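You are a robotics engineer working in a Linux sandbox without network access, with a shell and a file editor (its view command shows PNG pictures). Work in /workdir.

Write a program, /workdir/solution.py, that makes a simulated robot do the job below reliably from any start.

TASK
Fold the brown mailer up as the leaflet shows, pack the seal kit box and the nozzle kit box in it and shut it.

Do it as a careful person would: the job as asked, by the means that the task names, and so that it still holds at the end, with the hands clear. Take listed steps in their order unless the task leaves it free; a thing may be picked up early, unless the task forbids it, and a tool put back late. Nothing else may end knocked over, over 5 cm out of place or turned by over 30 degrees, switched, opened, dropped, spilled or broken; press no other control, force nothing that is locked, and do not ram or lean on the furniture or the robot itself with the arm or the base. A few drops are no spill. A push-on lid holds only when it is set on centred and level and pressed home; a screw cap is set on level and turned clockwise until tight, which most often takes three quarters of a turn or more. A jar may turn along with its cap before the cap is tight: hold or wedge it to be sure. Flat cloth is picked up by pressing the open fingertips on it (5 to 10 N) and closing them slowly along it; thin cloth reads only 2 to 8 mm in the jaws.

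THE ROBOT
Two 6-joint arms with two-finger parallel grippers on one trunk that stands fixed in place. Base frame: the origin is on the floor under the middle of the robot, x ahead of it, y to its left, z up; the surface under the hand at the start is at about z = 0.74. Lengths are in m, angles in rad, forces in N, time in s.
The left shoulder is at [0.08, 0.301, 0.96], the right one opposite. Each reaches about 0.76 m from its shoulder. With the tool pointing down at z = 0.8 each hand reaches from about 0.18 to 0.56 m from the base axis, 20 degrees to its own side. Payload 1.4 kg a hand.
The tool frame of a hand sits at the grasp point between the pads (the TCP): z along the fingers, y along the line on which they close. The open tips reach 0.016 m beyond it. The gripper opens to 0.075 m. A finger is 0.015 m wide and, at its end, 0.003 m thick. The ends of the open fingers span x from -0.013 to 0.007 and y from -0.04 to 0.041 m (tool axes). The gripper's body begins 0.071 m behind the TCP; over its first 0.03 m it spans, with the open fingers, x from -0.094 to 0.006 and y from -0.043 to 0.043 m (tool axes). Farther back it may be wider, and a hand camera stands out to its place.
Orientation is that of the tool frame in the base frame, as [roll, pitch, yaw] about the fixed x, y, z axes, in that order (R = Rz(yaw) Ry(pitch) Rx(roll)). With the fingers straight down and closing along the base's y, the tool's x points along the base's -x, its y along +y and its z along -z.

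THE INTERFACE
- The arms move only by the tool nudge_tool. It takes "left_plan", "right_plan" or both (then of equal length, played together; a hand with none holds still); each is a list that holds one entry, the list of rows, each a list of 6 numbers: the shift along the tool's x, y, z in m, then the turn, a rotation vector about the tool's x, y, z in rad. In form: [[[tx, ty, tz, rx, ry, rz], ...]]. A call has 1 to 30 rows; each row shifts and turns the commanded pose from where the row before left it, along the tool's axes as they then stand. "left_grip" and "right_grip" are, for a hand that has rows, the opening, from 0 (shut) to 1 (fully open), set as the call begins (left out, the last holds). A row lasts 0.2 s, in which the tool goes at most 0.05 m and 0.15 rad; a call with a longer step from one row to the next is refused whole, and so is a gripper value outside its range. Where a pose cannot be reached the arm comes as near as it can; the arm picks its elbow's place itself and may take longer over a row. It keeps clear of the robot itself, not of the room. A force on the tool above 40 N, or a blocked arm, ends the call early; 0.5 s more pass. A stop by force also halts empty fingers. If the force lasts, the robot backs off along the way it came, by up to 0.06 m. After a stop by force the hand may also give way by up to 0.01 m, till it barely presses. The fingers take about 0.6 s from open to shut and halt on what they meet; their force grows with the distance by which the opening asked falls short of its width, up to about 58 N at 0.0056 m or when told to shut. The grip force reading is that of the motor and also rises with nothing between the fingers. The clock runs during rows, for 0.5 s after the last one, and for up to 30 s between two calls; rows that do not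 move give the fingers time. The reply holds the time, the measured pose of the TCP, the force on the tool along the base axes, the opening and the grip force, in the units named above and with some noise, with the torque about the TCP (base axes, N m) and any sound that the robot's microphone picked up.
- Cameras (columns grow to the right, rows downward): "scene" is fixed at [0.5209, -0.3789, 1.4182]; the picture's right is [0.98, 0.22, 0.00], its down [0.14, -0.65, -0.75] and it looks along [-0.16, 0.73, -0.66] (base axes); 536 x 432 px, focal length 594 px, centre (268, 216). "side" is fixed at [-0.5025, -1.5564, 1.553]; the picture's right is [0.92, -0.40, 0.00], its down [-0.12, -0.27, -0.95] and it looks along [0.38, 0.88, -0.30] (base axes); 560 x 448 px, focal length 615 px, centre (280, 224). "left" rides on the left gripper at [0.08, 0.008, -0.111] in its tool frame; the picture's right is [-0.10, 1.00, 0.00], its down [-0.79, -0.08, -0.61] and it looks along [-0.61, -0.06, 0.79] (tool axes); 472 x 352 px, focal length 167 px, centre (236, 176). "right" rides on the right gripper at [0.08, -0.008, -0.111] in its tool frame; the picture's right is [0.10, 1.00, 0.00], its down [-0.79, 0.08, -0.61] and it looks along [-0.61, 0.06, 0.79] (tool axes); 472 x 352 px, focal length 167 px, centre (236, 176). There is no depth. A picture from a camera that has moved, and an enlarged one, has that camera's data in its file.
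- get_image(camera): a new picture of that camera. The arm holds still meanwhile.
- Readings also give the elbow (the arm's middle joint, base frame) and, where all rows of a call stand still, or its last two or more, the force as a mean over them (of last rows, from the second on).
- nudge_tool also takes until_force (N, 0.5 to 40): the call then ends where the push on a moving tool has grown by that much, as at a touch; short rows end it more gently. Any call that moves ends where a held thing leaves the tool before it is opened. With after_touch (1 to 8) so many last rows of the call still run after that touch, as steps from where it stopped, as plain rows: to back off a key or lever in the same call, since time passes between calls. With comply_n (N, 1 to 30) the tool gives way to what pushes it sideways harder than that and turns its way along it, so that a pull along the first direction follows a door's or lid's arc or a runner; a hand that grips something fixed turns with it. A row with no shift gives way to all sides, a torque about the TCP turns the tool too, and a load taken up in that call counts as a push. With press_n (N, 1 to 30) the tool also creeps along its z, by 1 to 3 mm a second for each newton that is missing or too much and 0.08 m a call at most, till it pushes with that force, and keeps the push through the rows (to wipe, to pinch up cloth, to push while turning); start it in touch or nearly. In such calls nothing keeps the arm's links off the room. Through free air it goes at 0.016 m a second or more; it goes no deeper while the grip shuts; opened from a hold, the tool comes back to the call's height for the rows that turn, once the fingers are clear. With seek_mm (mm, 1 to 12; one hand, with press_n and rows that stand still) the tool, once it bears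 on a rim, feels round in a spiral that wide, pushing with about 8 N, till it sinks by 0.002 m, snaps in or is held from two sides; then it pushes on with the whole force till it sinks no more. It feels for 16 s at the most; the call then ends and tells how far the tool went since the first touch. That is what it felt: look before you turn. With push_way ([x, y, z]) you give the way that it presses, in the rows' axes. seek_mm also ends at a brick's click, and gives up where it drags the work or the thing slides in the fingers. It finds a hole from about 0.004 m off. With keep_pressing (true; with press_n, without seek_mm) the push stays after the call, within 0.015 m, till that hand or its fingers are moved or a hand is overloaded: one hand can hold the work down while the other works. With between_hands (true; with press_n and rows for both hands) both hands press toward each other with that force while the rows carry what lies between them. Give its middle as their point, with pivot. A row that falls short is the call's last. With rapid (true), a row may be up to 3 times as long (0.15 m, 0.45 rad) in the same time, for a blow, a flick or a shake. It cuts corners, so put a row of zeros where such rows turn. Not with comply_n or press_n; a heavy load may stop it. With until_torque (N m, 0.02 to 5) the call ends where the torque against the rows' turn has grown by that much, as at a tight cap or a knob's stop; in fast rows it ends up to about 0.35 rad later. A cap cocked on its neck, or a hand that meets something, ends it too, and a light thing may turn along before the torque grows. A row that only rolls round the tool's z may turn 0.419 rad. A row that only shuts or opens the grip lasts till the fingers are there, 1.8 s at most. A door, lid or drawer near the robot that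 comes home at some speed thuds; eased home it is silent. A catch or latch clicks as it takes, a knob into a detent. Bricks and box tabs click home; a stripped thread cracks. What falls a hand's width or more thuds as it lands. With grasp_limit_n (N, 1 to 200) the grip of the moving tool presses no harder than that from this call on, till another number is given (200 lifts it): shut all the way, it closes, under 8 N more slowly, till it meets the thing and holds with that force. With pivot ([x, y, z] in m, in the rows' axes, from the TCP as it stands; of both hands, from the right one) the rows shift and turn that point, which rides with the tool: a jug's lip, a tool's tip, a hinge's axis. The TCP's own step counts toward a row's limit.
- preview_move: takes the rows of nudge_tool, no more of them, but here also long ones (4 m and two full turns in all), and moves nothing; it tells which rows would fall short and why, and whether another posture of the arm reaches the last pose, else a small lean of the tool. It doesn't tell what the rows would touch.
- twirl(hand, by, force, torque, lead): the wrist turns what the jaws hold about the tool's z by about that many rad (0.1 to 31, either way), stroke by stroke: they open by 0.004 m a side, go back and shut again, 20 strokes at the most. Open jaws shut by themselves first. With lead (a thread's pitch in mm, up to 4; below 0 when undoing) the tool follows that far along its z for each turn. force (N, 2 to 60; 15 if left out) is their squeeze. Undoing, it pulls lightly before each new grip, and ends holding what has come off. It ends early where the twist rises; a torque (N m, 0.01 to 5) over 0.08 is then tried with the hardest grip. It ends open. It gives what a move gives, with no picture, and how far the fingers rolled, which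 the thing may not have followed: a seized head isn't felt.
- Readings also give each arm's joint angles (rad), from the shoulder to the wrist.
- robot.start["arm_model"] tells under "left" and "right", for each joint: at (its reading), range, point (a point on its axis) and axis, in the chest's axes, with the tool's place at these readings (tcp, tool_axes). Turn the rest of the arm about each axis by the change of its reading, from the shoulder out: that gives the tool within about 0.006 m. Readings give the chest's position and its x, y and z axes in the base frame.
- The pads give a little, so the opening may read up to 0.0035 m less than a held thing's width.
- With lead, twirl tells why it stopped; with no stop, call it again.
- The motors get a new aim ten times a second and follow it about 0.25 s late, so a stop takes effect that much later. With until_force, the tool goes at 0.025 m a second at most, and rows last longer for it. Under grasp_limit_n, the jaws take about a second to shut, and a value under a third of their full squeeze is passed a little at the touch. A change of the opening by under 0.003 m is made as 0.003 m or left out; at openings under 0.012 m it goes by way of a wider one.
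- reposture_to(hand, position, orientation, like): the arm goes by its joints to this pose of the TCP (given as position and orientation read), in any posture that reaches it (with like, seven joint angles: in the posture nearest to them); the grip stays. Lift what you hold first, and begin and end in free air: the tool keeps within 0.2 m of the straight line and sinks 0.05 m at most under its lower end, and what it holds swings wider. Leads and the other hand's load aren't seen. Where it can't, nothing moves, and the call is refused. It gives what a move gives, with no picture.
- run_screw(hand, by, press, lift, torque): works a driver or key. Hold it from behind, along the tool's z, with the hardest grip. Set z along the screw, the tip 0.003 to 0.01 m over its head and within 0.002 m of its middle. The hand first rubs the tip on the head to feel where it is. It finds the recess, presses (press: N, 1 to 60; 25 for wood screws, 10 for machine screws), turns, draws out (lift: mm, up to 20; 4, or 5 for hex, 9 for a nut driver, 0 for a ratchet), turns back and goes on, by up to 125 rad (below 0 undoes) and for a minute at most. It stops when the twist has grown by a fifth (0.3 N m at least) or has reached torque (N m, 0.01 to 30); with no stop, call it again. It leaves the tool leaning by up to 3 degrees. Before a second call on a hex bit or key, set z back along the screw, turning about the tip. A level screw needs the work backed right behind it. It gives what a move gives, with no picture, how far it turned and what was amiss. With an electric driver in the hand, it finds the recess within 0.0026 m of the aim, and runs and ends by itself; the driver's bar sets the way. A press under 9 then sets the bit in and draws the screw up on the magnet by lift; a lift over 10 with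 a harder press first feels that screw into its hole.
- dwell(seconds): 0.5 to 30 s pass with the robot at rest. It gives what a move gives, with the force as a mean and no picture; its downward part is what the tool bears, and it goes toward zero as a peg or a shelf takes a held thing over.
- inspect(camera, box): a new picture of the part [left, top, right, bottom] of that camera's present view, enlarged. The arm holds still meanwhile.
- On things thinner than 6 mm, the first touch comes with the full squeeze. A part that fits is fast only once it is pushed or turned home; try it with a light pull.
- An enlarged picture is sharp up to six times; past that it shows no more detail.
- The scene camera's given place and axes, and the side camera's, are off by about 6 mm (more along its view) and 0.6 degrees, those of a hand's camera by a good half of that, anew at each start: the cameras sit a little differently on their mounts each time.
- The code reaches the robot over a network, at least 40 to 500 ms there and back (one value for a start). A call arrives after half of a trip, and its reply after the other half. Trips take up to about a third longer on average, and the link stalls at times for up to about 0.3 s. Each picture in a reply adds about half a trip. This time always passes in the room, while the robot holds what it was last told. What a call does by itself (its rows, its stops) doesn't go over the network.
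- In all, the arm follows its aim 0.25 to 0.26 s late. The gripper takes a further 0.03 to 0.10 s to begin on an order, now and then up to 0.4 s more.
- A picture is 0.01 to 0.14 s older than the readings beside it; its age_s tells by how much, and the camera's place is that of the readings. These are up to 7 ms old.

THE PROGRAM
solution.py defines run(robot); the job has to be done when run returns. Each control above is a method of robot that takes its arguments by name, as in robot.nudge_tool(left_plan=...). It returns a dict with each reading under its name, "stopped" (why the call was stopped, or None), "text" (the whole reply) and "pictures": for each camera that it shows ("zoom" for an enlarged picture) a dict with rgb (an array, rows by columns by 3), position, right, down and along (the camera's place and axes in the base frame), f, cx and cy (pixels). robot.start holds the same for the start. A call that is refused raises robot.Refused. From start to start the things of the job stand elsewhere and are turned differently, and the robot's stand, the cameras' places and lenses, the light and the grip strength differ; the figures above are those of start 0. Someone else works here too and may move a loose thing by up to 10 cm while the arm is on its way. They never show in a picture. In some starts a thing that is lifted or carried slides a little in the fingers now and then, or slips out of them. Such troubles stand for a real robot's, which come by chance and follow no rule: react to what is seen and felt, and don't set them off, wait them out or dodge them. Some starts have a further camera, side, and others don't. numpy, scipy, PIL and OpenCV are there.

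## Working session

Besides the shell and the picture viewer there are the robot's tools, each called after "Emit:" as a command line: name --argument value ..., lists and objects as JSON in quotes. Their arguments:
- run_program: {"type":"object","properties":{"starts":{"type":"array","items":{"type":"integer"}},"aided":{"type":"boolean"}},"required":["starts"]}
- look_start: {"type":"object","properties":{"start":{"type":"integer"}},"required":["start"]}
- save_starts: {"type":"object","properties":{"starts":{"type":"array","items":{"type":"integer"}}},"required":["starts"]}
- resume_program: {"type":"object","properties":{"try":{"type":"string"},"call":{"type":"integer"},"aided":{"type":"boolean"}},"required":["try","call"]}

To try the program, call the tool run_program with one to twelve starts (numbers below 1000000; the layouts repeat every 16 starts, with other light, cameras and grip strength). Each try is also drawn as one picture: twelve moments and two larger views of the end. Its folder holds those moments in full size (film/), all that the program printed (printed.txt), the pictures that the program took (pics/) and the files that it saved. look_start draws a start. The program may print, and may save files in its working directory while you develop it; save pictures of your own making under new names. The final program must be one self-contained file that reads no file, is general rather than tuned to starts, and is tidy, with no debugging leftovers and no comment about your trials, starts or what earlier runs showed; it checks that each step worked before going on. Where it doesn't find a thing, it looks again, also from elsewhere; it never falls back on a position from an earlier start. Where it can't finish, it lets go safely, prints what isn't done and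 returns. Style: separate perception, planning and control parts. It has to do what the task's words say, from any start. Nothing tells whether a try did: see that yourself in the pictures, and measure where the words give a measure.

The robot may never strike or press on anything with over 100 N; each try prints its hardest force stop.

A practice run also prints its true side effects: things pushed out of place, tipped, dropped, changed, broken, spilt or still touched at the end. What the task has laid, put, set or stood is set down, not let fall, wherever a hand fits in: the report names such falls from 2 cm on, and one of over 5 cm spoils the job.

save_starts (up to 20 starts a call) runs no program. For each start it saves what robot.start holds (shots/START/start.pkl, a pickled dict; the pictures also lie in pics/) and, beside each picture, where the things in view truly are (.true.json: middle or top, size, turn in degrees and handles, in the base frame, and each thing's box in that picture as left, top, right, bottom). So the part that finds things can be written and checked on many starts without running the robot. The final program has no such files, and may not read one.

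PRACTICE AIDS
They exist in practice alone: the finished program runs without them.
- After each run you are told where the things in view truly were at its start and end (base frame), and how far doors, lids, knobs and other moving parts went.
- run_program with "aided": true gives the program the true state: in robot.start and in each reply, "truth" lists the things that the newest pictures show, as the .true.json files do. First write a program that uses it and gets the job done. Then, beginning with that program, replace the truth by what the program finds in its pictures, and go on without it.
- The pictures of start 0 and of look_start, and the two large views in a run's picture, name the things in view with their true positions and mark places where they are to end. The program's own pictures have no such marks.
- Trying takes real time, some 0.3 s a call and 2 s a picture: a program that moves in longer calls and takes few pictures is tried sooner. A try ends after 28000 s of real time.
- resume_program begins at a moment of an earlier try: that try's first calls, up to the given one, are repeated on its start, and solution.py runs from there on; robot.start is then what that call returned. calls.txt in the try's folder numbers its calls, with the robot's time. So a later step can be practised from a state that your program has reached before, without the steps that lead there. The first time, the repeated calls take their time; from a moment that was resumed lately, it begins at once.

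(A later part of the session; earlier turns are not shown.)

```bash
cd /workdir && cat p/h_control.py p/i_hands.py
```

```text
# ======================================================================================
# Control
# ======================================================================================

TO_TCP = pose(-TCP_TO_TIP * Z)


def row_between(a, b):
    """The step from one pose of a hand to another, in the robot's terms."""
    change = inverse(a @ TO_TCP) @ b @ TO_TCP
    return [*(place_of(change) / 1000).tolist(), *to_rotvec(change).tolist()]


def short_of(a, b, distance, angle):
    """The pose on the way from a to b that is short of b by so much."""
    shift, swing = np.minimum(np.divide((distance, angle), np.maximum(apart(a, b), 1e-3)), 1)
    return pose(place_of(blend(b, a, shift)), blend(b, a, swing))


class Barred(Trouble):
    """The robot will not let an arm go where it was sent."""


@dataclass
class Way:
    """A true pose for a hand in the base frame, with the force that its point `at` is to exert there and a moment (N mm)."""
    tool: np.ndarray
    force: np.ndarray = field(default_factory=lambda: np.zeros(3))
    at: np.ndarray = field(default_factory=lambda: np.zeros(3))
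    moment: np.ndarray = field(default_factory=lambda: np.zeros(3))

    def toward(self, other, t):
        return Way(blend(self.tool, other.tool, t), self.force + t * (other.force - self.force),
                   self.at + t * (other.at - self.at), self.moment + t * (other.moment - self.moment))


class Arms:
    """Moves the hands along true poses and keeps the newest readings."""
    MOST_FORCE = 22

    def __init__(self, robot):
        self.robot, self.reading, self.clicks = robot, robot.start, 0
        self.effort = 1.0       # the share of the most force that is used; it is eased whenever the robot stops an arm
        self.models = {hand: ArmModel(hand, inverse(self.read(hand)) @ picture_pose(robot.start["pictures"][hand]))
                       for hand in HANDS}
        self.aim, self.rests = {hand: self.read(hand) for hand in HANDS}, dict.fromkeys(HANDS, 1)
        self.last = {hand: Way(self.tool(hand)) for hand in HANDS}
        self.grips = {hand: self.opening(hand) for hand in HANDS}

    def call(self, name, **arguments):
        try:
            reply = getattr(self.robot, name)(**arguments)
        except self.robot.Refused as reason:
            raise Trouble(f"{name} was refused: {reason}") from None
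        self.clicks += sum("click" in line for line in reply["text"].splitlines() if line.startswith("heard"))
        if "left_position" in reply:
            self.reading = reply
        return reply

    def read(self, hand):
        axes = Rotation.from_euler("xyz", self.reading[hand + "_orientation"]).as_matrix()
        return pose(np.multiply(self.reading[hand + "_position"], 1000), axes) @ inverse(TO_TCP)

    def joints(self, hand):
        return solve(hand, self.read(hand))

    def tool(self, hand):
        return self.models[hand].tool(self.joints(hand))

    def calibrate(self, hand, sightings):
        """Fits an arm's model to these sightings, and works out anew where its hand was last sent."""
        self.models[hand].fit(sightings)
        self.last[hand] = Way(self.models[hand].tool(solve(hand, self.aim[hand])))

    def opening(self, hand):
        return self.reading[hand + "_gripper_width"] * 1000

    def points(self, hand):
        return arm_points(*(arm_parts(hand, solve(hand, tool), self.opening(hand)) for tool in (self.tool(hand), self.aim[hand])))

    def wait(self, seconds):
        self.call("dwell", seconds=seconds)

    def move(self, ways, step=8, swing=7, rest=0, openings=None, **options):
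        """Leads each hand through its list of ways, by `step` mm and `swing` degrees a row at the most."""
        rows = {hand: [] for hand in ways}
        for number in range(max(map(len, ways.values()))):
            goals = {hand: path[min(number, len(path) - 1)] for hand, path in ways.items()}
            count = 1 + int(max(max(*np.divide(apart(self.last[hand].tool, goal.tool), (step, swing)),
                                    np.linalg.norm(goal.force - self.last[hand].force) / 5) for hand, goal in goals.items()))
            for hand, goal in goals.items():
                rows[hand] += [self.last[hand].toward(goal, (k + 1) / count) for k in range(count)]
                self.last[hand] = goal
        rows = {hand: path + path[-1:] * rest for hand, path in rows.items()}
        grips = {hand + "_grip": float(np.clip(width / FULL_OPENING, 0, 1)) for hand, width in (openings or {}).items()}
        self.grips.update(openings or {})
        self.play(rows, grips, options)

    def play(self, rows, grips, options):
        """Sends the rows, and follows what the robot makes of them. A push may fall short of its force, but no move of its pose."""
        done, total, slips = 0, max(map(len, rows.values())), 0
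        while done < total:
            aims = {hand: list(itertools.accumulate(path[done:done + 30], partial(self.next_aim, hand), initial=self.aim[hand]))
                    for hand, path in rows.items()}
            plans = {hand + "_plan": [[row_between(a, b) for a, b in zip(path, path[1:])]] for hand, path in aims.items()}
            reply = self.call("nudge_tool", **plans, **grips, **options)
            barred = re.findall(r"(left|right) hand out of reach.*?row (\d+).*?short by ([\d.]+) m and ([\d.]+) rad", reply["text"])
            count, grips = min([30, total - done] + [int(row) for _, row, _, _ in barred]), {}
            self.aim.update({hand: path[count] for hand, path in aims.items()})
            if reply["stopped"]:
                self.aim, self.rests = {hand: self.read(hand) for hand in HANDS}, dict.fromkeys(HANDS, 0)
                slipped = "left the tool" in reply["stopped"] and re.search(r"row (\d+)", reply["stopped"])
                if not slipped or slips == 3:
                    self.give_up(Trouble(f"a move ended early: {reply['stopped']}"))
                done, total, slips = done + int(slipped[1]) - 1, total + 2, slips + 1
                rows = {hand: (rows.get(hand, []) + [self.last[hand]] * total)[:total] for hand in HANDS}
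                continue
            done += count
            for hand, _, metres, rad in barred:
                self.aim[hand], self.rests[hand] = short_of(*aims[hand][count - 1:count + 1], 1000 * float(metres), np.degrees(float(rad))), 1
                if rows[hand][done - 1].force.any():
                    self.ease()
                elif float(metres) > .008 or float(rad) > .08:
                    self.give_up(Barred("an arm could not follow its way"))

    def ease(self):
        self.effort = max(.86 * self.effort, .6)

    def give_up(self, trouble):
        self.ease()
        self.last = {hand: Way(self.tool(hand)) for hand in HANDS}
        raise trouble

    def settle(self, hand):
        """In free air a hand rests about where it is told to. That puts right the note of its aim, which every stop upsets."""
        self.rests[hand] = 1 if carry_length(self.aim[hand], self.read(hand)) > 9 else self.rests[hand] + 1
        if self.rests[hand] == 1 and carry_length(self.aim[hand], self.read(hand)) > 5: log('   settled', hand, *apart(self.aim[hand], self.read(hand)))  #D
        self.aim[hand] = blend(self.aim[hand], self.read(hand), max(1 / self.rests[hand], .12))

    def next_aim(self, hand, aim, way):
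        """The pose to be commanded after this one, a row's step toward a way."""
        force = way.force / max(np.linalg.norm(way.force) / self.MOST_FORCE / self.effort, 1)
        goal = forward(hand, command_for(hand, self.models[hand].command(way.tool), force, way.at, way.moment, self.effort))
        shift, swing = np.reshape(row_between(aim, goal), (2, 3))
        shift, swing = shift * 49 / max(np.linalg.norm(shift), .049), swing * .149 / max(np.linalg.norm(swing), .149)
        return aim @ TO_TCP @ pose(shift, from_rotvec(swing)) @ inverse(TO_TCP)

    def grip(self, hand, opening, force=200, rest=3):
        self.move({hand: [self.last[hand]]}, rest=rest, openings={hand: opening}, grasp_limit_n=force)

    def travel(self, hand, goal, opening, scene, load=None):
        """Takes a hand through free air to a pose. Where the robot bars the way, it tries a wider one."""
        for wary in (0, 12):
            with suppress(Barred):
                return self.follow_route(hand, goal, opening, scene, load, wary)
        return self.follow_route(hand, goal, opening, scene, load, 25)

    def follow_route(self, hand, goal, opening, scene, load, wary):
        """The hand's opening changes on the way, unless it carries a load."""
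        def router(width):
            return Router(hand, width, scene, self.points(OTHER[hand]), load, wary)

        def withdraw(width):
            corners = router(width).way_out(solve(hand, self.last[hand].tool))
            if len(corners) > 1:
                self.move({hand: [Way(forward(hand, q)) for q in corners[1:]]}, step=12)

        q = solve(hand, self.last[hand].tool)
        if joint_margin(q) < .06:
            self.move({hand: [Way(forward(hand, np.clip(q, JOINT_LOW + (.07, .07, .6, .07, .07, .07), JOINT_HIGH - .07)))]})
        withdraw(self.opening(hand))
        self.settle(hand)
        if not load and abs(opening - self.opening(hand)) > 3:
            withdraw(max(opening, self.opening(hand)))
            self.grip(hand, opening, rest=2)
        through, arrive = router(opening).route(solve(hand, self.last[hand].tool), solve(hand, goal))
        self.move({hand: thin_out(list(through), 25, 7)}, step=25)
        self.settle(hand)
        if len(arrive) > 1:
            self.move({hand: [Way(tool) for tool in arrive[1:]]}, step=10)


def thin_out(tools, step, swing):
    """Ways through just as many of the poses as keep them within a row of each other."""
    kept = [tools[0]]
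    for before, tool in zip(tools, tools[1:]):
        if max(np.divide(apart(kept[-1], tool), (step, swing))) >= 1 and kept[-1] is not before:
            kept.append(before)
    return [Way(tool) for tool in kept + [tools[-1]]]


def picture_pose(picture):
    u, _, v = np.linalg.svd(np.c_[picture["right"], picture["down"], picture["along"]])
    return pose(np.multiply(picture["position"], 1000), u @ v)


class Eyes:
    """Takes pictures, and knows where the cameras truly are."""

    def __init__(self, arms):
        self.arms, self.lenses = arms, arms.robot.start["pictures"]
        self.scene_camera = picture_pose(self.lenses["scene"])

    def camera(self, name):
        return self.arms.models[name].camera(self.arms.joints(name)) if name in HANDS else self.scene_camera

    def facing(self, points):
        """The cameras that have most of these points in their picture."""
        local = apply(inverse(self.scene_camera), points)
        lens = self.lenses["scene"]
        shares = {"scene": (np.abs(local[:, :2] / local[:, 2:]) * lens["f"] < (lens["cx"], lens["cy"])).all(1).mean()}
        shares.update({hand: in_sight(self.camera(hand), points, self.arms.opening(hand)) for hand in HANDS})
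        return [name for name, share in shares.items() if share > .5]

    def view(self, name, points=None, spread=None):
        """A camera's picture, enlarged round these points if they fill little of it."""
        lens, box = self.lenses[name], None
        if points is not None:
            size, local = vec(*lens["rgb"].shape[1::-1]), apply(inverse(self.camera(name)), points)
            pixels = np.clip((lens["cx"], lens["cy"]) + lens["f"] * local[:, :2] / np.maximum(local[:, 2:], 1), 0, size)
            half = size * max((np.ptp(pixels, axis=0) / size).max() / 2 + 30 * lens["f"] / np.abs(local[:, 2]).mean() / size[1], .09)
            if half[0] < .42 * size[0]:
                middle = np.clip((pixels.min(0) + pixels.max(0)) / 2, half, size - half)
                box = np.rint(np.r_[middle - half, middle + half]).astype(int).tolist()
        if box:
            picture = self.arms.call("inspect", camera=name, box=box)["pictures"]["zoom"]
        else:
            picture = self.arms.call("get_image", camera=name)["pictures"][name]
        return View(picture, self.camera(name), spread or ((1, .2) if name in HANDS else (.3, .02)))


class Hands:
    """Makes the strokes that have been planned. Each begins with the hand at its first station."""
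    SETTING_TIME = 10       # a crease that is held bent for so long springs back less

    def __init__(self, arms, eyes, scene):
        self.arms, self.eyes, self.scene = arms, eyes, scene
        self.lookouts = {}

    def router(self, hand, avoid=None):
        other = self.arms.points(OTHER[hand])
        return Router(hand, FULL_OPENING, self.scene, [np.vstack(both) for both in zip(other, avoid)] if avoid else other)

    def park(self, hand, avoid=None, slope=Step.SLOPE):
        """Takes a hand out of the way, to where its camera sees the mailer. `avoid` is where the other arm is to go."""
        arms, router = self.arms, self.router(hand, avoid)
        place, tool = self.lookouts.get((hand, slope), (None, None))
        if place is None or carry_length(place, self.scene.mailer) > 45 or router.clearance(solve(hand, tool[None]))[0] < 20:
            tool = lookout(hand, arms.models[hand].mount, router, self.scene.points(), place_of(self.eyes.scene_camera), slope)
            self.lookouts[hand, slope] = self.scene.mailer, tool
        if max(apart(arms.last[hand].tool, tool)) > 3:
            arms.travel(hand, tool, arms.opening(hand), self.scene)

    def park_both(self, slope=Step.SLOPE):
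        """Parks both hands as far as it can. The one may have to wait for the other."""
        for hand in sorted(HANDS, key=lambda hand: -self.arms.tool(hand)[2, 3]) * 2:
            with suppress(Trouble):
                self.park(hand, slope=slope)

    def clear_for(self, hand, strokes):
        """Parks the other hand clear of a stroke, and of the card as the stroke moves it."""
        card = apply(self.scene.mailer, np.vstack([card_points(state)[::12] for state in strokes.states]))
        on_hand, *others = (points[::3] for points in swept_points(strokes, hand, self.scene.mailer))
        self.park(OTHER[hand], (np.vstack([on_hand, card]), *others))

    def approach(self, hand, strokes):
        self.arms.travel(hand, self.scene.mailer @ strokes.tools[0, 0], strokes.openings[0, 0], self.scene)

    @staticmethod
    def poised(hold, tool):
        """Where a holding hand comes from and goes back to."""
        return pose(10 * Z) @ tool if "at" in hold.notes else tool @ pose(-40 * Z)

    def approach_hold(self, hand, hold):
        self.arms.travel(hand, self.poised(hold, self.scene.mailer @ hold.tools[0, 0]), hold.openings[0, 0], self.scene)

    def hold(self, hand, hold):
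        """Presses the card down with the fingertips, or takes it by a wall."""
        arms, tool = self.arms, self.scene.mailer @ hold.tools[0, 0]
        if "at" in hold.notes:
            arms.move({hand: [Way(tool, at=hold.notes["at"][0]), Way(tool, -hold.press * Z, hold.notes["at"][0])]}, step=5)
        else:
            arms.move({hand: [Way(tool)]})
            self.pinch(hand, "the wall")
            arms.move({hand: [Way(tool, -hold.press * Z)]})

    def release(self, hand, hold):
        arms, tool = self.arms, self.scene.mailer @ hold.tools[0, 0]
        arms.move({hand: [Way(tool)]}, rest=1)
        if "at" not in hold.notes:
            arms.grip(hand, hold.openings[0, 0])
        arms.move({hand: [Way(self.poised(hold, tool))]})

    def pinch(self, hand, what, force=40):
        self.arms.grip(hand, 0, force, rest=5)
        if self.arms.opening(hand) < .8:
            raise Trouble(f"{what} is not in the {hand} hand")

    def let_go(self):
        """Stops pressing and holding, and draws each hand that is near the card back and up."""
        arms = self.arms
        for hand in HANDS:
            with suppress(Trouble):
                arms.move({hand: [Way(arms.tool(hand))]}, rest=3)
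            if arms.grips[hand] < arms.opening(hand) - .8:
                with suppress(Trouble):
                    arms.grip(hand, min(arms.opening(hand) + 18, FULL_OPENING))
        for hand in sorted(HANDS, key=lambda hand: -arms.tool(hand)[2, 3]):
            tools = arms.tool(hand) @ pose(np.outer(range(0, 71, 10), -Z))
            tools = np.concatenate([tools, pose(np.outer(np.arange(0, TABLE_Z + 140 - tools[-1, 2, 3], 10), Z)) @ tools[-1]])
            q = solve(hand, tools)
            gaps = np.minimum(arm_gap(arm_parts(hand, q, FULL_OPENING), arms.points(OTHER[hand])), 1000 * (joint_margin(q) - .04))
            count = np.argmin(np.r_[gaps >= min(gaps[0], 10) - 3, False])
            if np.linalg.norm(self.scene.points() - place_of(tools[0]), axis=1).min() < 80:
                with suppress(Trouble):
                    arms.move({hand: [Way(tool) for tool in tools[:count]]}, step=11)

    def roll(self, roll, choice, squeeze=9):
        arms, mailer, hand, notes, press = self.arms, self.scene.mailer, choice.hand, choice.notes, roll.PRESS

        def way(lean, opening, height=0.0, force=press, pull=0.0):
            tool, pin = roll.tool(notes, lean, opening, height)
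            return Way(mailer @ tool, -force * Z - pull * mailer[:3, :3] @ PANELS[roll.flap].out, pin)

        arms.move({hand: [way(-3.5, FULL_OPENING, 12, 0)]})
        for _ in range(6):
            flat = roll.rest < 8
            leans = (-3.5, 0, 3, 6, 10, 18, 26, 34) if flat else np.linspace(0, notes["lean"], 7)
            arms.move({hand: [way(leans[0], FULL_OPENING, force=0), way(leans[0], FULL_OPENING)]}, step=5)
            ways = [way(lean, roll.opening(lean, roll.carried(lean)) - 3, pull=3) for lean in leans]
            arms.move({hand: ways[:1]}, rest=5, openings={hand: roll.length - 15 if flat else 0}, grasp_limit_n=squeeze)
            w0 = arms.opening(hand)  #D
            arms.move({hand: ways[1:]}, swing=2.5 if flat else 4.5, rest=1)
            self.note(f'rest {roll.rest:.0f} w0 {w0:.1f} w {arms.opening(hand):.1f}')  #D
            bend = roll.carried(leans[-1]) if arms.opening(hand) > roll.length - 12.5 or not flat else 0
            if bend - leans[-1] > 40:
                arms.move({hand: [way(notes["lean"], BOARD, force=.7 * press)]}, step=10, rest=2, grasp_limit_n=2 * squeeze)
                bend = roll.END if arms.opening(hand) < 20 else bend
            if bend >= roll.END:
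                arms.wait(self.SETTING_TIME)
            arms.move({hand: [way(leans[-1] * .9, FULL_OPENING, 0, press / 2)]}, step=15, rest=1, openings={hand: FULL_OPENING},
                      grasp_limit_n=200)
            arms.move({hand: [way(leans[-1] * .6, FULL_OPENING, 0, 4), way(leans[-1] * .3, FULL_OPENING, 6, 0)]})
            if bend >= roll.END:
                return
            if not bend:
                break
            roll = roll.raised(max(roll.rest, .85 * sprung_back(bend)))
        raise Trouble(f"the {roll.flap} flap did not come up")

    def hoist(self, hoist, choice):
        arms, mailer, hand, notes = self.arms, self.scene.mailer, choice.hand, choice.notes
        ways = [Way(mailer @ hoist.tool(notes, station), mailer[:3, :3] @ hoist.force(station), (TUCK_END - TUCK_Y - hoist.DEPTH) * Z)
                for station in hoist.stations(notes["lean"])]
        arms.move({hand: ways[:1]})
        self.pinch(hand, "the tuck flap", 200)
        arms.move({hand: ways[1:hoist.FARTHEST + 1]}, step=10, swing=5, rest=2)
        self.note('farthest')  #D
        arms.wait(self.SETTING_TIME)
        arms.move({hand: ways[hoist.FARTHEST + 1:]}, step=10, swing=5, rest=1)
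        self.leave(choice)

    def leave(self, choice):
        """Opens the hand and takes it to the last station."""
        self.arms.grip(choice.hand, choice.stroke.openings[0, -1])
        self.arms.move({choice.hand: [Way(self.scene.mailer @ choice.stroke.tools[0, -1])]})

    def sweep(self, sweep, choice):
        arms, mailer, hand, notes = self.arms, self.scene.mailer, choice.hand, choice.notes

        def way(angle, gap=0.0):
            return Way(mailer @ sweep.tool(notes, angle, gap), mailer[:3, :3] @ sweep.force(notes, angle))

        arms.move({hand: [way(angle) for angle in np.linspace(sweep.angles[sweep.flap], sweep.END + sweep.BEYOND, 13)]}, step=5)
        if sweep.PRESS:
            down = unit(mailer[:3, :3] @ sweep.normal(sweep.END) - 3 * Z)
            arms.move({hand: [Way(way(sweep.END + 8).tool, sweep.PRESS * down)]}, rest=4)
            arms.move({hand: [Way(way(sweep.END).tool, .6 * sweep.PRESS * down)]})
        arms.wait(self.SETTING_TIME)
        self.note('held')  #D
        back = np.linspace(sweep.END, sprung_back(sweep.END), 4)
        arms.move({hand: [Way(way(angle).tool) for angle in back] + [Way(way(back[-1], 8).tool)]}, step=5)

    def lead(self, lead, choice):
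        arms, hand, (_, grip, *way, upright, _) = self.arms, choice.hand, self.scene.mailer @ choice.stroke.tools[0]
        arms.move({hand: [Way(grip)]})
        self.pinch(hand, "the front wall")
        for part in np.array_split(way, 2):
            arms.move({hand: [Way(tool) for tool in part]}, step=10, swing=4, rest=3)
            self.note('part')  #D
        arms.move({hand: [Way(upright, -3 * Z)]}, swing=4, rest=3)
        arms.move({hand: [Way(upright)]})
        self.leave(choice)
        self.scene.mailer = self.scene.mailer @ lead.places[-1]

    def stand(self, _, choice):
        arms, hand, (_, grip, half, upright, _) = self.arms, choice.hand, self.scene.mailer @ choice.stroke.tools[0]
        arms.move({hand: [Way(grip)]})
        self.pinch(hand, "the ear")
        arms.move({hand: [Way(tool, -4 * Z) for tool in (grip, half, upright)]}, swing=4, rest=5)
        self.note('upright')  #D
        arms.move({hand: [Way(upright)]})
        self.leave(choice)

    def wrap(self, wrap, choice):
        arms, mailer, hand, notes = self.arms, self.scene.mailer, choice.hand, choice.notes
        lead, other = np.zeros(3), OTHER[hand]
        arms.move({hand: [Way(mailer @ choice.stroke.tools[0, 1])]})
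        for station in wrap.stations():
            tool, opening = wrap.tool(notes, station)
            arms.move({hand: [Way(mailer @ pose(lead) @ tool, mailer[:3, :3] @ wrap.force(station))]}, step=9, rest=int(station[1] > 100),
                      openings={hand: opening}, grasp_limit_n=200)
            if opening > 0:
                lead = np.clip(lead + (0, .4, .6) * place_of(tool - inverse(mailer) @ arms.tool(hand)), -25, 25)
            if station[1] in (55, 120, 160): self.note(f'{station[1]} lead {lead[1:]}')  #D
        arms.grip(hand, 0, 25)
        self.note('pinched')  #D
        self.scene.angles.update(wrap.state(wrap.stations()[-1]))
        for _ in range(3):
            if not arms.clicks:
                self.pinch_again(hand, mailer @ pose(wrap.HIGHER * Z) @ tool)
            if not arms.clicks:
                self.release(other, choice.hold)
                self.park(other)
                self.lock(wrap, hand)
                self.approach_hold(other, choice.hold)
                self.hold(other, choice.hold)
        arms.move({hand: [Way(arms.tool(hand))]}, rest=3, openings={hand: 38}, grasp_limit_n=200)
        self.note('opened')  #D
        arms.move({hand: [Way(arms.last[hand].tool @ pose(-85 * Z))]})
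        self.note('left')  #D

    def pinch_again(self, hand, tool):
        """Eases the grip on a side wall, creeps to this pose and takes the wall anew."""
        arms, aim = self.arms, tool
        arms.move({hand: [Way(arms.tool(hand))]}, rest=2, openings={hand: 16}, grasp_limit_n=200)
        for _ in range(3):
            arms.move({hand: [Way(aim)]}, rest=1)
            aim = pose(.8 * place_of(tool - arms.tool(hand))) @ aim
        arms.grip(hand, 0, 18, rest=6)
        self.note('again')  #D

    def lock(self, wrap, hand):
        """Rolls the hand that pinches a side wall inward against its own grip, until the tab clicks into its slot."""
        arms, mailer = self.arms, self.scene.mailer
        pinch = arms.tool(hand)
        for angle, moment in ((0, 0), (3, 800), (7, 1300), (11, 1500), (15, 1600), (19, 1700)):
            if not arms.clicks:
                twist = -SIDES[wrap.side] * moment * mailer[:3, 1]
                arms.move({hand: [Way(mailer @ wrap.rolled(inverse(mailer) @ pinch, angle), -15 * Z, moment=twist)]}, swing=2, rest=2)
                self.note(f'rolled {angle} clicks {arms.clicks} roll {np.degrees(to_rotvec(inverse(mailer)@arms.tool(hand)@inverse(pinch)@mailer))}')  #D
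        arms.move({hand: [Way(pinch, -8 * Z), Way(pinch)]}, swing=4, rest=1)
        self.note('unrolled')  #D

    def press(self, step, choice):
        arms, hand, at, (above, *way) = self.arms, choice.hand, choice.notes["at"], self.scene.mailer @ choice.stroke.tools[0]
        arms.move({hand: [Way(tool, at=at) for tool in way] + [Way(way[-1], -step.PRESS * Z, at)]}, step=5, rest=2)
        self.note('pressed')  #D
        arms.wait(step.SECONDS)
        arms.move({hand: [Way(way[-1]), Way(above)]})

    def slide(self, choice, offset=0 * Z, force=8):
        """Presses the fingertips down at the second station and draws along what they press on. Gives the shift."""
        arms, hand, at, (_, *way, _) = self.arms, choice.hand, choice.notes["at"], pose(offset) @ self.scene.mailer @ choice.stroke.tools[0]
        arms.move({hand: [Way(pose(10 * Z) @ way[0], at=at), Way(way[0], at=at), Way(way[0], -force * Z, at)]}, step=5, rest=2)
        self.note('pressed')  #D
        for tool in way[1:]:
            arms.move({hand: [Way(tool, force * (.4 * unit(place_of(way[-1] - way[0])) - Z), at)]}, step=6)
            self.note('dragged')  #D
            if (tool - arms.tool(hand))[2, 3] > 15:
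                break
        arms.move({hand: [Way(tool), Way(pose(25 * Z) @ tool)]})
        return pose(place_of(tool - way[0]))

    def drag(self, drag, choice):
        drag.kit.place = self.slide(choice, place_of(drag.kit.place) - choice.notes["kit"]) @ drag.kit.place

    def shove(self, _, choice):
        self.scene.mailer = self.slide(choice) @ self.scene.mailer

    def tuck(self, tuck, choice):
        arms, mailer, hand, lead = self.arms, self.scene.mailer, choice.hand, np.zeros(3)
        for station in tuck.stations():
            tool, opening, at = tuck.tool(choice.notes, station)
            force = mailer[:3, :3] @ (0, station[4], -station[5])
            arms.move({hand: [Way(mailer @ pose(lead) @ tool, force, at)]}, step=7, swing=5, rest=1, openings={hand: opening}, grasp_limit_n=200)
            lag = apply(tool, at) - apply(inverse(mailer) @ arms.tool(hand), at)
            lead = np.clip(lead + .6 * (lag - 3 * Y), (0, 0, -6), (0, 15, 10 if station[0] < 55 else 2))
            self.note(f'{np.round(station[:2])} lag {lag[1:]}')  #D
        arms.move({hand: [Way(mailer @ tool, -12 * Z, at)]})
        arms.wait(self.SETTING_TIME)
        arms.move({hand: [Way(mailer @ tool), Way(mailer @ choice.stroke.tools[0, -1])]})

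    def pack(self, pack, choice, check):
        arms, hand, kit, scene = self.arms, choice.hand, pack.kit, self.scene
        grasp, (over, placed) = kit.place @ choice.notes["grasp"], scene.mailer @ choice.stroke.tools[0, 2:4]

        def held():
            return abs(arms.opening(hand) - kit.size[1]) < 6

        def carry(tool):
            arms.travel(hand, tool, kit.size[1], scene.without(kit), (Solid([kit.corners], 8, 2, 30), inverse(choice.notes["grasp"])))
            if not held():
                raise Trouble(f"the {kit.name} has slipped out of the hand")

        def set_down(tool, opening):
            arms.move({hand: [Way(pose(20 * Z) @ tool), Way(tool, -2 * Z)]}, step=6, rest=2)
            self.note('placed')  #D
            if (arms.tool(hand) - tool)[2, 3] > 17:
                raise Trouble(f"the {kit.name} has met something on its way down")
            arms.move({hand: [Way(tool)]}, rest=3, openings={hand: opening})
            kit.place = tool @ inverse(choice.notes["grasp"])

        arms.move({hand: [Way(pose(25 * Z) @ grasp), Way(grasp)]}, rest=1)
        arms.grip(hand, 0, 20, rest=6)
        self.note('grasped')  #D
        if not held():
            raise Trouble(f"the {kit.name} is not in the hand")
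        try:
            arms.move({hand: [Way(pose(30 * Z) @ grasp)]}, rest=3)
            carry(over)
            self.note('over')  #D
            check(hand)
            set_down(placed, choice.stroke.openings[0, 4])
        except Trouble:
            if held():
                carry(pose(30 * Z) @ grasp)
                set_down(grasp, FULL_OPENING)
            raise
        arms.move({hand: [Way(pose(20 * Z) @ placed), Way(over)]})

    def make(self, step, choice, check):
        """Makes a step. `check` is given the first hand to arrive, just before it touches anything."""
        hand, other, self.arms.clicks = choice.hand, OTHER[choice.hand], 0
        strokes = {Roll: self.roll, Hoist: self.hoist, Sweep: self.sweep, Shove: self.shove, Lead: self.lead, Stand: self.stand, Wrap: self.wrap,
                   Seat: self.press, Shut: self.press, Drag: self.drag, Pack: partial(self.pack, check=check), Tuck: self.tuck}
        if choice.hold:
            self.clear_for(other, choice.hold)
            self.approach_hold(other, choice.hold)
            check(other)
            self.hold(other, choice.hold)
            self.approach(hand, choice.stroke)
        else:
            self.clear_for(hand, choice.stroke)
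            self.approach(hand, choice.stroke)
            check(hand, getattr(step, "kit", None))
        next(stroke for kind, stroke in strokes.items() if isinstance(step, kind))(step, choice)
        if choice.hold:
            self.release(other, choice.hold)
        self.scene.angles.update(step.outcome())
```

```bash
cd /workdir && cat dev/harness.py dev/all.py dev/dr.py; cat dryall.sh lg.sh
```

```text
# ---------------- development harness ----------------
import pickle,base64,zlib,time,traceback
np.set_printoptions(precision=1,suppress=True,linewidth=200,legacy='1.25')
LOG=open('log.txt','w')
def log(*a): print(*[round(float(x),2) if isinstance(x,(float,np.floating)) else x for x in a],file=LOG,flush=True)
TNAME={'front wall':'front','back wall':'back','lid':'lid','tuck flap':'tuck'}
for _s in SIDES: TNAME.update({f'{_s} front ear':f'{_s} front ear',f'{_s} back ear':f'{_s} back ear',f'{_s} outer wall':f'{_s} outer',f'{_s} wall top':f'{_s} top',f'{_s} inner wall':f'{_s} inner',f'{_s} lid wing':f'{_s} wing'})
def short(n): return ''.join(w[0] for w in n.split()) if ' ' in n else n
def xyw(M): return np.r_[place_of(M)[:2],yaw_of(M)]
class Dev:
    T=np.eye(4); n=0; k=0; things={}; tilt=0; cams={}; truth=[]; aided=False; watch=(); step=None; passed=0; looks=0; angles={}; dry=False; t0=time.time(); use_truth=True; stop=99
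_call=Arms.call
def call(self,name,**kw):
    r=_call(self,name,**kw); Dev.n+=1
    if r['pictures'] if 'pictures' in r else False: Dev.truth=Dev.truth+r.get('truth',[])
    extra=[l for l in r['text'].split('\n') if not l.startswith(('time','left_','right_','chest','stops so','head pan')) and 'joints allow' not in l]
    if extra and name in('nudge_tool','dwell'): log('   !',Dev.n,' | '.join(extra)[:200])
    return r
Arms.call=call
def absorb(truth,scene):
    pts={};M=None
    for t in truth:
        n=t['name']
        if n=='brown mailer': M=t
        elif n[13:] in TNAME: p=TNAME[n[13:]]; scene.angles[p]=t['now']; pts[p]=np.array(t['pivot'])*1000
        elif 'mailer' not in n and 'centre' in t: Dev.things[n if 'kit' in n else n+str(np.round(t['centre'][:2],2))]=t
    Dev.seen=set(pts)
    if M is None: return
    def known(p): return p=='floor' or p in pts and known(PANELS[p].parent)
    pts=[(p,v) for p,v in pts.items() if known(p) and 'ear' not in p and 'wing' not in p]
    P=panel_poses(scene.angles); Dev.tilt=M['tilt']
    A=np.array([[0,0,0]]+[apply(P[p],PANELS[p].pivot) for p,_ in pts]); B=np.array([np.array(M['centre'])*1000]+[b for _,b in pts])
    x=least_squares(lambda x:np.r_[(apply(on_table(*x),A)-B)[:,:2].ravel(),wrap(x[2]-M['yaw'])],[*B[0,:2],M['yaw']],loss='soft_l1').x
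    scene.mailer=Dev.T@on_table(*x)
def true_kit(n):
    t=Dev.things[n]; return Dev.T@on_table(*np.array(t['centre'][:2])*1000,t['yaw'])
def true_scene(scene):
    s=Scene(scene.mailer,dict(scene.angles),None); absorb(Dev.truth,s); return s
def changes(s,since):
    D=inverse(since.mailer)@s.mailer
    return f'dM={xyw(D)} '+(f'tilt={Dev.tilt} ' if Dev.tilt>1 else '')+' '.join(f'{short(k)}={v:.0f}' for k,v in s.angles.items() if abs(v-Dev.angles.get(k,0))>1.9)
_view=Eyes.view
def view(self,name,points=None,spread=None):
    v=_view(self,name,points,spread); v.name=name; return v
Eyes.view=view
_init=View.__init__
def vinit(self,picture,*a): _init(self,picture,*a); self.picture={k:picture[k] for k in('rgb','f','cx','cy')}
View.__init__=vinit
def dump(views,**kw):
    pickle.dump(dict(views=[({**v.picture,'rgb':cv2.imencode('.png',v.picture['rgb'])[1]},v.camera,v.spread,v.name) for v in views],**kw),open(f'look{Dev.looks:02d}.pkl','wb')); Dev.looks+=1
def report(self,views,guesses,loose,fit):
    sc=self.scene; s=Scene(fit.mailer,fit.angles,None); out=''
    if Dev.aided:
        t=true_scene(s); e=xyw(inverse(t.mailer)@s.mailer); out=f'ERR {e} '+' '.join(f'{short(k)}{v-t.angles[k]:+.0f}' for k,v in s.angles.items() if abs(v-t.angles[k])>3.5); Dev.truth=[]
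    dump(views,guesses=guesses,loose=loose,step=Dev.step); Dev.tilt=0
    log(f'   look{Dev.looks-1} [{Dev.n}] t={time.time()-Dev.t0:.0f} ag={fit.agreement:.2f}/{fit.count}',changes(s,sc),out); Dev.angles=dict(s.angles)
_views=Job.views
def views(self,points=None): Dev.truth=[]; return _views(self,points)
Job.views=views
def snap(self,lab,cams=('scene',),c=None,half=None):
    Dev.truth=[]; P=card_points(self.scene.angles); c=(P.min(0)+P.max(0))/2 if c is None else c; half=half or np.ptp(P,axis=0).max()*.6
    for cam in cams:
        if cam in HANDS: r=self.arms.call('get_image',camera=cam); im=r['pictures'][cam]['rgb']
        else:
            T,f,W,H=Dev.cams[cam]; d=apply(inverse(T)@self.scene.mailer,vec(*c)); u=vec(W,H)/2+f*d[:2]/d[2]; hw=f*half/d[2]
            r=self.arms.call('inspect',camera=cam,box=[int(max(0,u[0]-hw)),int(max(0,u[1]-hw*.8)),int(min(W,u[0]+hw)),int(min(H,u[1]+hw*.8))]); im=r['pictures']['zoom']['rgb']
        im=cv2.resize(im,(480,384),interpolation=cv2.INTER_AREA); cv2.putText(im,f'{Dev.n} {lab}',(4,18),0,.6,(255,255,0),2)
        cv2.imwrite(f's{Dev.k:03d}.png',im[...,::-1]); Dev.k+=1
def note(self,lab):
    if Dev.dry: return
    a=self.arms; Mi=inverse(self.scene.mailer); out=''
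    if lab=='trouble' or any(w in Dev.step for w in Dev.watch):
        snap(self,lab,('side',) if 'side' in Dev.cams and Dev.side else ('scene',)); out=changes(true_scene(self.scene),self.scene) if Dev.aided else ''
    log(f'   [{Dev.n}]',lab,*[f"{h[0].upper()} err{Mi[:3,:3]@place_of(a.tool(h)-a.last[h].tool)} w{a.opening(h):.1f}" for h in HANDS if all(max(apart(a.last[h].tool,v[1]))>3 for v in self.lookouts.values())],out)
Dev.side=True
Hands.note=note
_attempt=Job.attempt
def attempt(self,step,choice): Dev.step=step.name; return _attempt(self,step,choice)
Job.attempt=attempt
class Stop(Exception): pass
def passed(self,step):
    Dev.passed+=1; save(self,f'{Dev.passed:02d}')
    if Dev.passed>=Dev.stop: raise Stop()
Job.passed=passed
def save(self,name):
    a=self.arms; sc=self.scene
    pickle.dump(dict(dev={k:getattr(Dev,k) for k in('n','things','cams','T','passed','angles','aided','looks')},aim=a.aim,last={h:w.__dict__ for h,w in a.last.items()},models={h:m.__dict__ for h,m in a.models.items()},grips=a.grips,
        mailer=sc.mailer,angles=sc.angles,w={h:a.opening(h) for h in HANDS},ground=(sc.bare.heights.astype('f4'),sc.bare.table),
        kits=[(k.place,k in sc.kits) for k in self.kits],cam=self.eyes.scene_camera,lookouts=self.hands.lookouts,
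        lenses={n:{**{k:p[k] for k in('f','cx','cy')},'rgb':p['rgb'].shape[:2]} for n,p in self.eyes.lenses.items()}),open(name+'.st','wb'))
    log('   saved',name,'call',Dev.n)
def restore(robot,d):
    a=Arms.__new__(Arms); a.robot,a.reading,a.clicks,a.grips,a.effort=robot,robot.start,0,d['grips'],1.
    for k,v in d['dev'].items(): setattr(Dev,k,v)
    a.aim=d['aim']; a.rests=dict.fromkeys(HANDS,0); a.last={h:Way(**w) for h,w in d['last'].items()}; a.models={}
    for h,m in d['models'].items(): a.models[h]=ArmModel(h,None); a.models[h].__dict__.update(m)
    j=Job.__new__(Job); j.arms=a; j.eyes=Eyes.__new__(Eyes); j.eyes.arms,j.eyes.scene_camera=a,d['cam']
    j.eyes.lenses={n:{**p,'rgb':np.zeros(p['rgb'],bool)} for n,p in d['lenses'].items()}
    j.kits=kit_boxes(); j.to_do=[0]*40
    for k,(p,_) in zip(j.kits,d['kits']): k.place=p
    j.scene=Scene(d['mailer'],d['angles'],Ground(*d['ground']),[k for k,(_,out) in zip(j.kits,d['kits']) if out])
    j.hands=Hands(a,j.eyes,j.scene); j.hands.lookouts=d['lookouts']
    if 'left_position' not in a.reading: a.wait(.5)
    return j
def setup(robot):
    if STATE: return restore(robot,pickle.loads(zlib.decompress(base64.b64decode(STATE))))
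    j=Job(robot); t=time.time(); Dev.aided='truth' in robot.start
    Dev.cams={k:(picture_pose(p),p['f'],p['rgb'].shape[1],p['rgb'].shape[0]) for k,p in robot.start['pictures'].items() if k not in HANDS}
    j.survey(); log('survey took',time.time()-t,'sim',j.arms.reading['time'])
    if Dev.aided:
        s=Scene(None,{},None); absorb(robot.start['truth'],s); first=s.mailer; absorb(Dev.truth[-60:],s); log('moved',xyw(s.mailer)-xyw(first))
        Dev.T=j.scene.mailer@inverse(s.mailer); log('frame',xyw(j.scene.mailer)-xyw(s.mailer))
        for k in j.kits:
            if k.name in Dev.things: e=xyw(inverse(true_kit(k.name))@k.place); log(k.name,'error',e[:2],wrap(e[2],180))
    save(j,'00')
    return j
def whole(j):
    skip=Dev.passed
    for stage in stages(j.kits):
        if skip<len(stage): j.work(stage[skip:])
        skip=max(skip-len(stage),0)
    log('FINISHED')
    if not Dev.dry: snap(j.hands,'end',('scene',)); s=true_scene(j.scene); log('END',*[f'{short(k)}={s.angles[k]:.0f}' for k in CREASES if k in Dev.seen])
def run(robot):
    j=None
    try: j=setup(robot); main(j)
    except Stop: log('stopped')
    except Exception as e: log('ABORT',traceback.format_exc()[-900:] if not isinstance(e,Trouble) else e)
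    log('took',time.time()-Dev.t0)
def main(j):
    Dev.watch=("drawing",); whole(j)
def note(self,lab):
    a=self.arms; Mi=inverse(self.scene.mailer); h=Dev.hand; c=apply(Mi,place_of(a.tool(h))+20*Z)
    snap(self,lab,('scene',),c,110); absorb(Dev.truth,Scene(self.scene.mailer,{},None)); t=Dev.things['seal kit box']
    log(f'   [{Dev.n}]',lab,'err',place_of(a.tool(h)-a.last[h].tool),'tip in box',apply(inverse(true_kit('seal kit box')),place_of(a.tool(h))),'box',xyw(true_kit('seal kit box')),t['centre'][2],t.get('tilt'),'F',np.array(a.reading[h+'_contact_force']))
Hands.note=note
def main(j):
    st=Drag(j.kits[0],angles=dict(j.scene.angles))
    for k in range(2):
        c=st.choose(j.scene)
        if not c: return log('none')
        Dev.hand=c.hand; log('lean',np.degrees(np.arccos(-c.stroke.tools[0,0,2,2])),solve(c.hand,j.scene.mailer@c.stroke.tools[0,1])); j.attempt(st,c)
#!/bin/bash
# dryall.sh STATES...: dry runs, two at a time; results in /tmp/dry_*/log.txt
export OMP_NUM_THREADS=1 OPENBLAS_NUM_THREADS=1
printf '%s\n' "$@" | xargs -P2 -I{} sh -c './dry.py {} >/dev/null 2>&1'
#!/bin/bash
# lg.sh RUNDIR [width] [k]: the log, one line a step (k: with the kit fits)
F="saved\|residuals\|fit_kit"; [ -n "$3" ] && F="saved\|residuals"
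grep -v "$F" $1/log.txt | awk '/^ /{printf " |%s",$0; next}{printf "\n%s",$0}' | sed -E "s/ +/ /g; s/array\(//g; s/['\{\}\)]//g; s/\[ /[/g; s/ \]/]/g; s/\.([] ,])/\1/g; s/\(the readings are from[^|]*//g; s/ look[0-9]+ \[([0-9]+)\] t=[0-9]+/ @\1/g; s/ ERR \[[^]]*\]//g" | cut -c1-${2:-420}; echo
```

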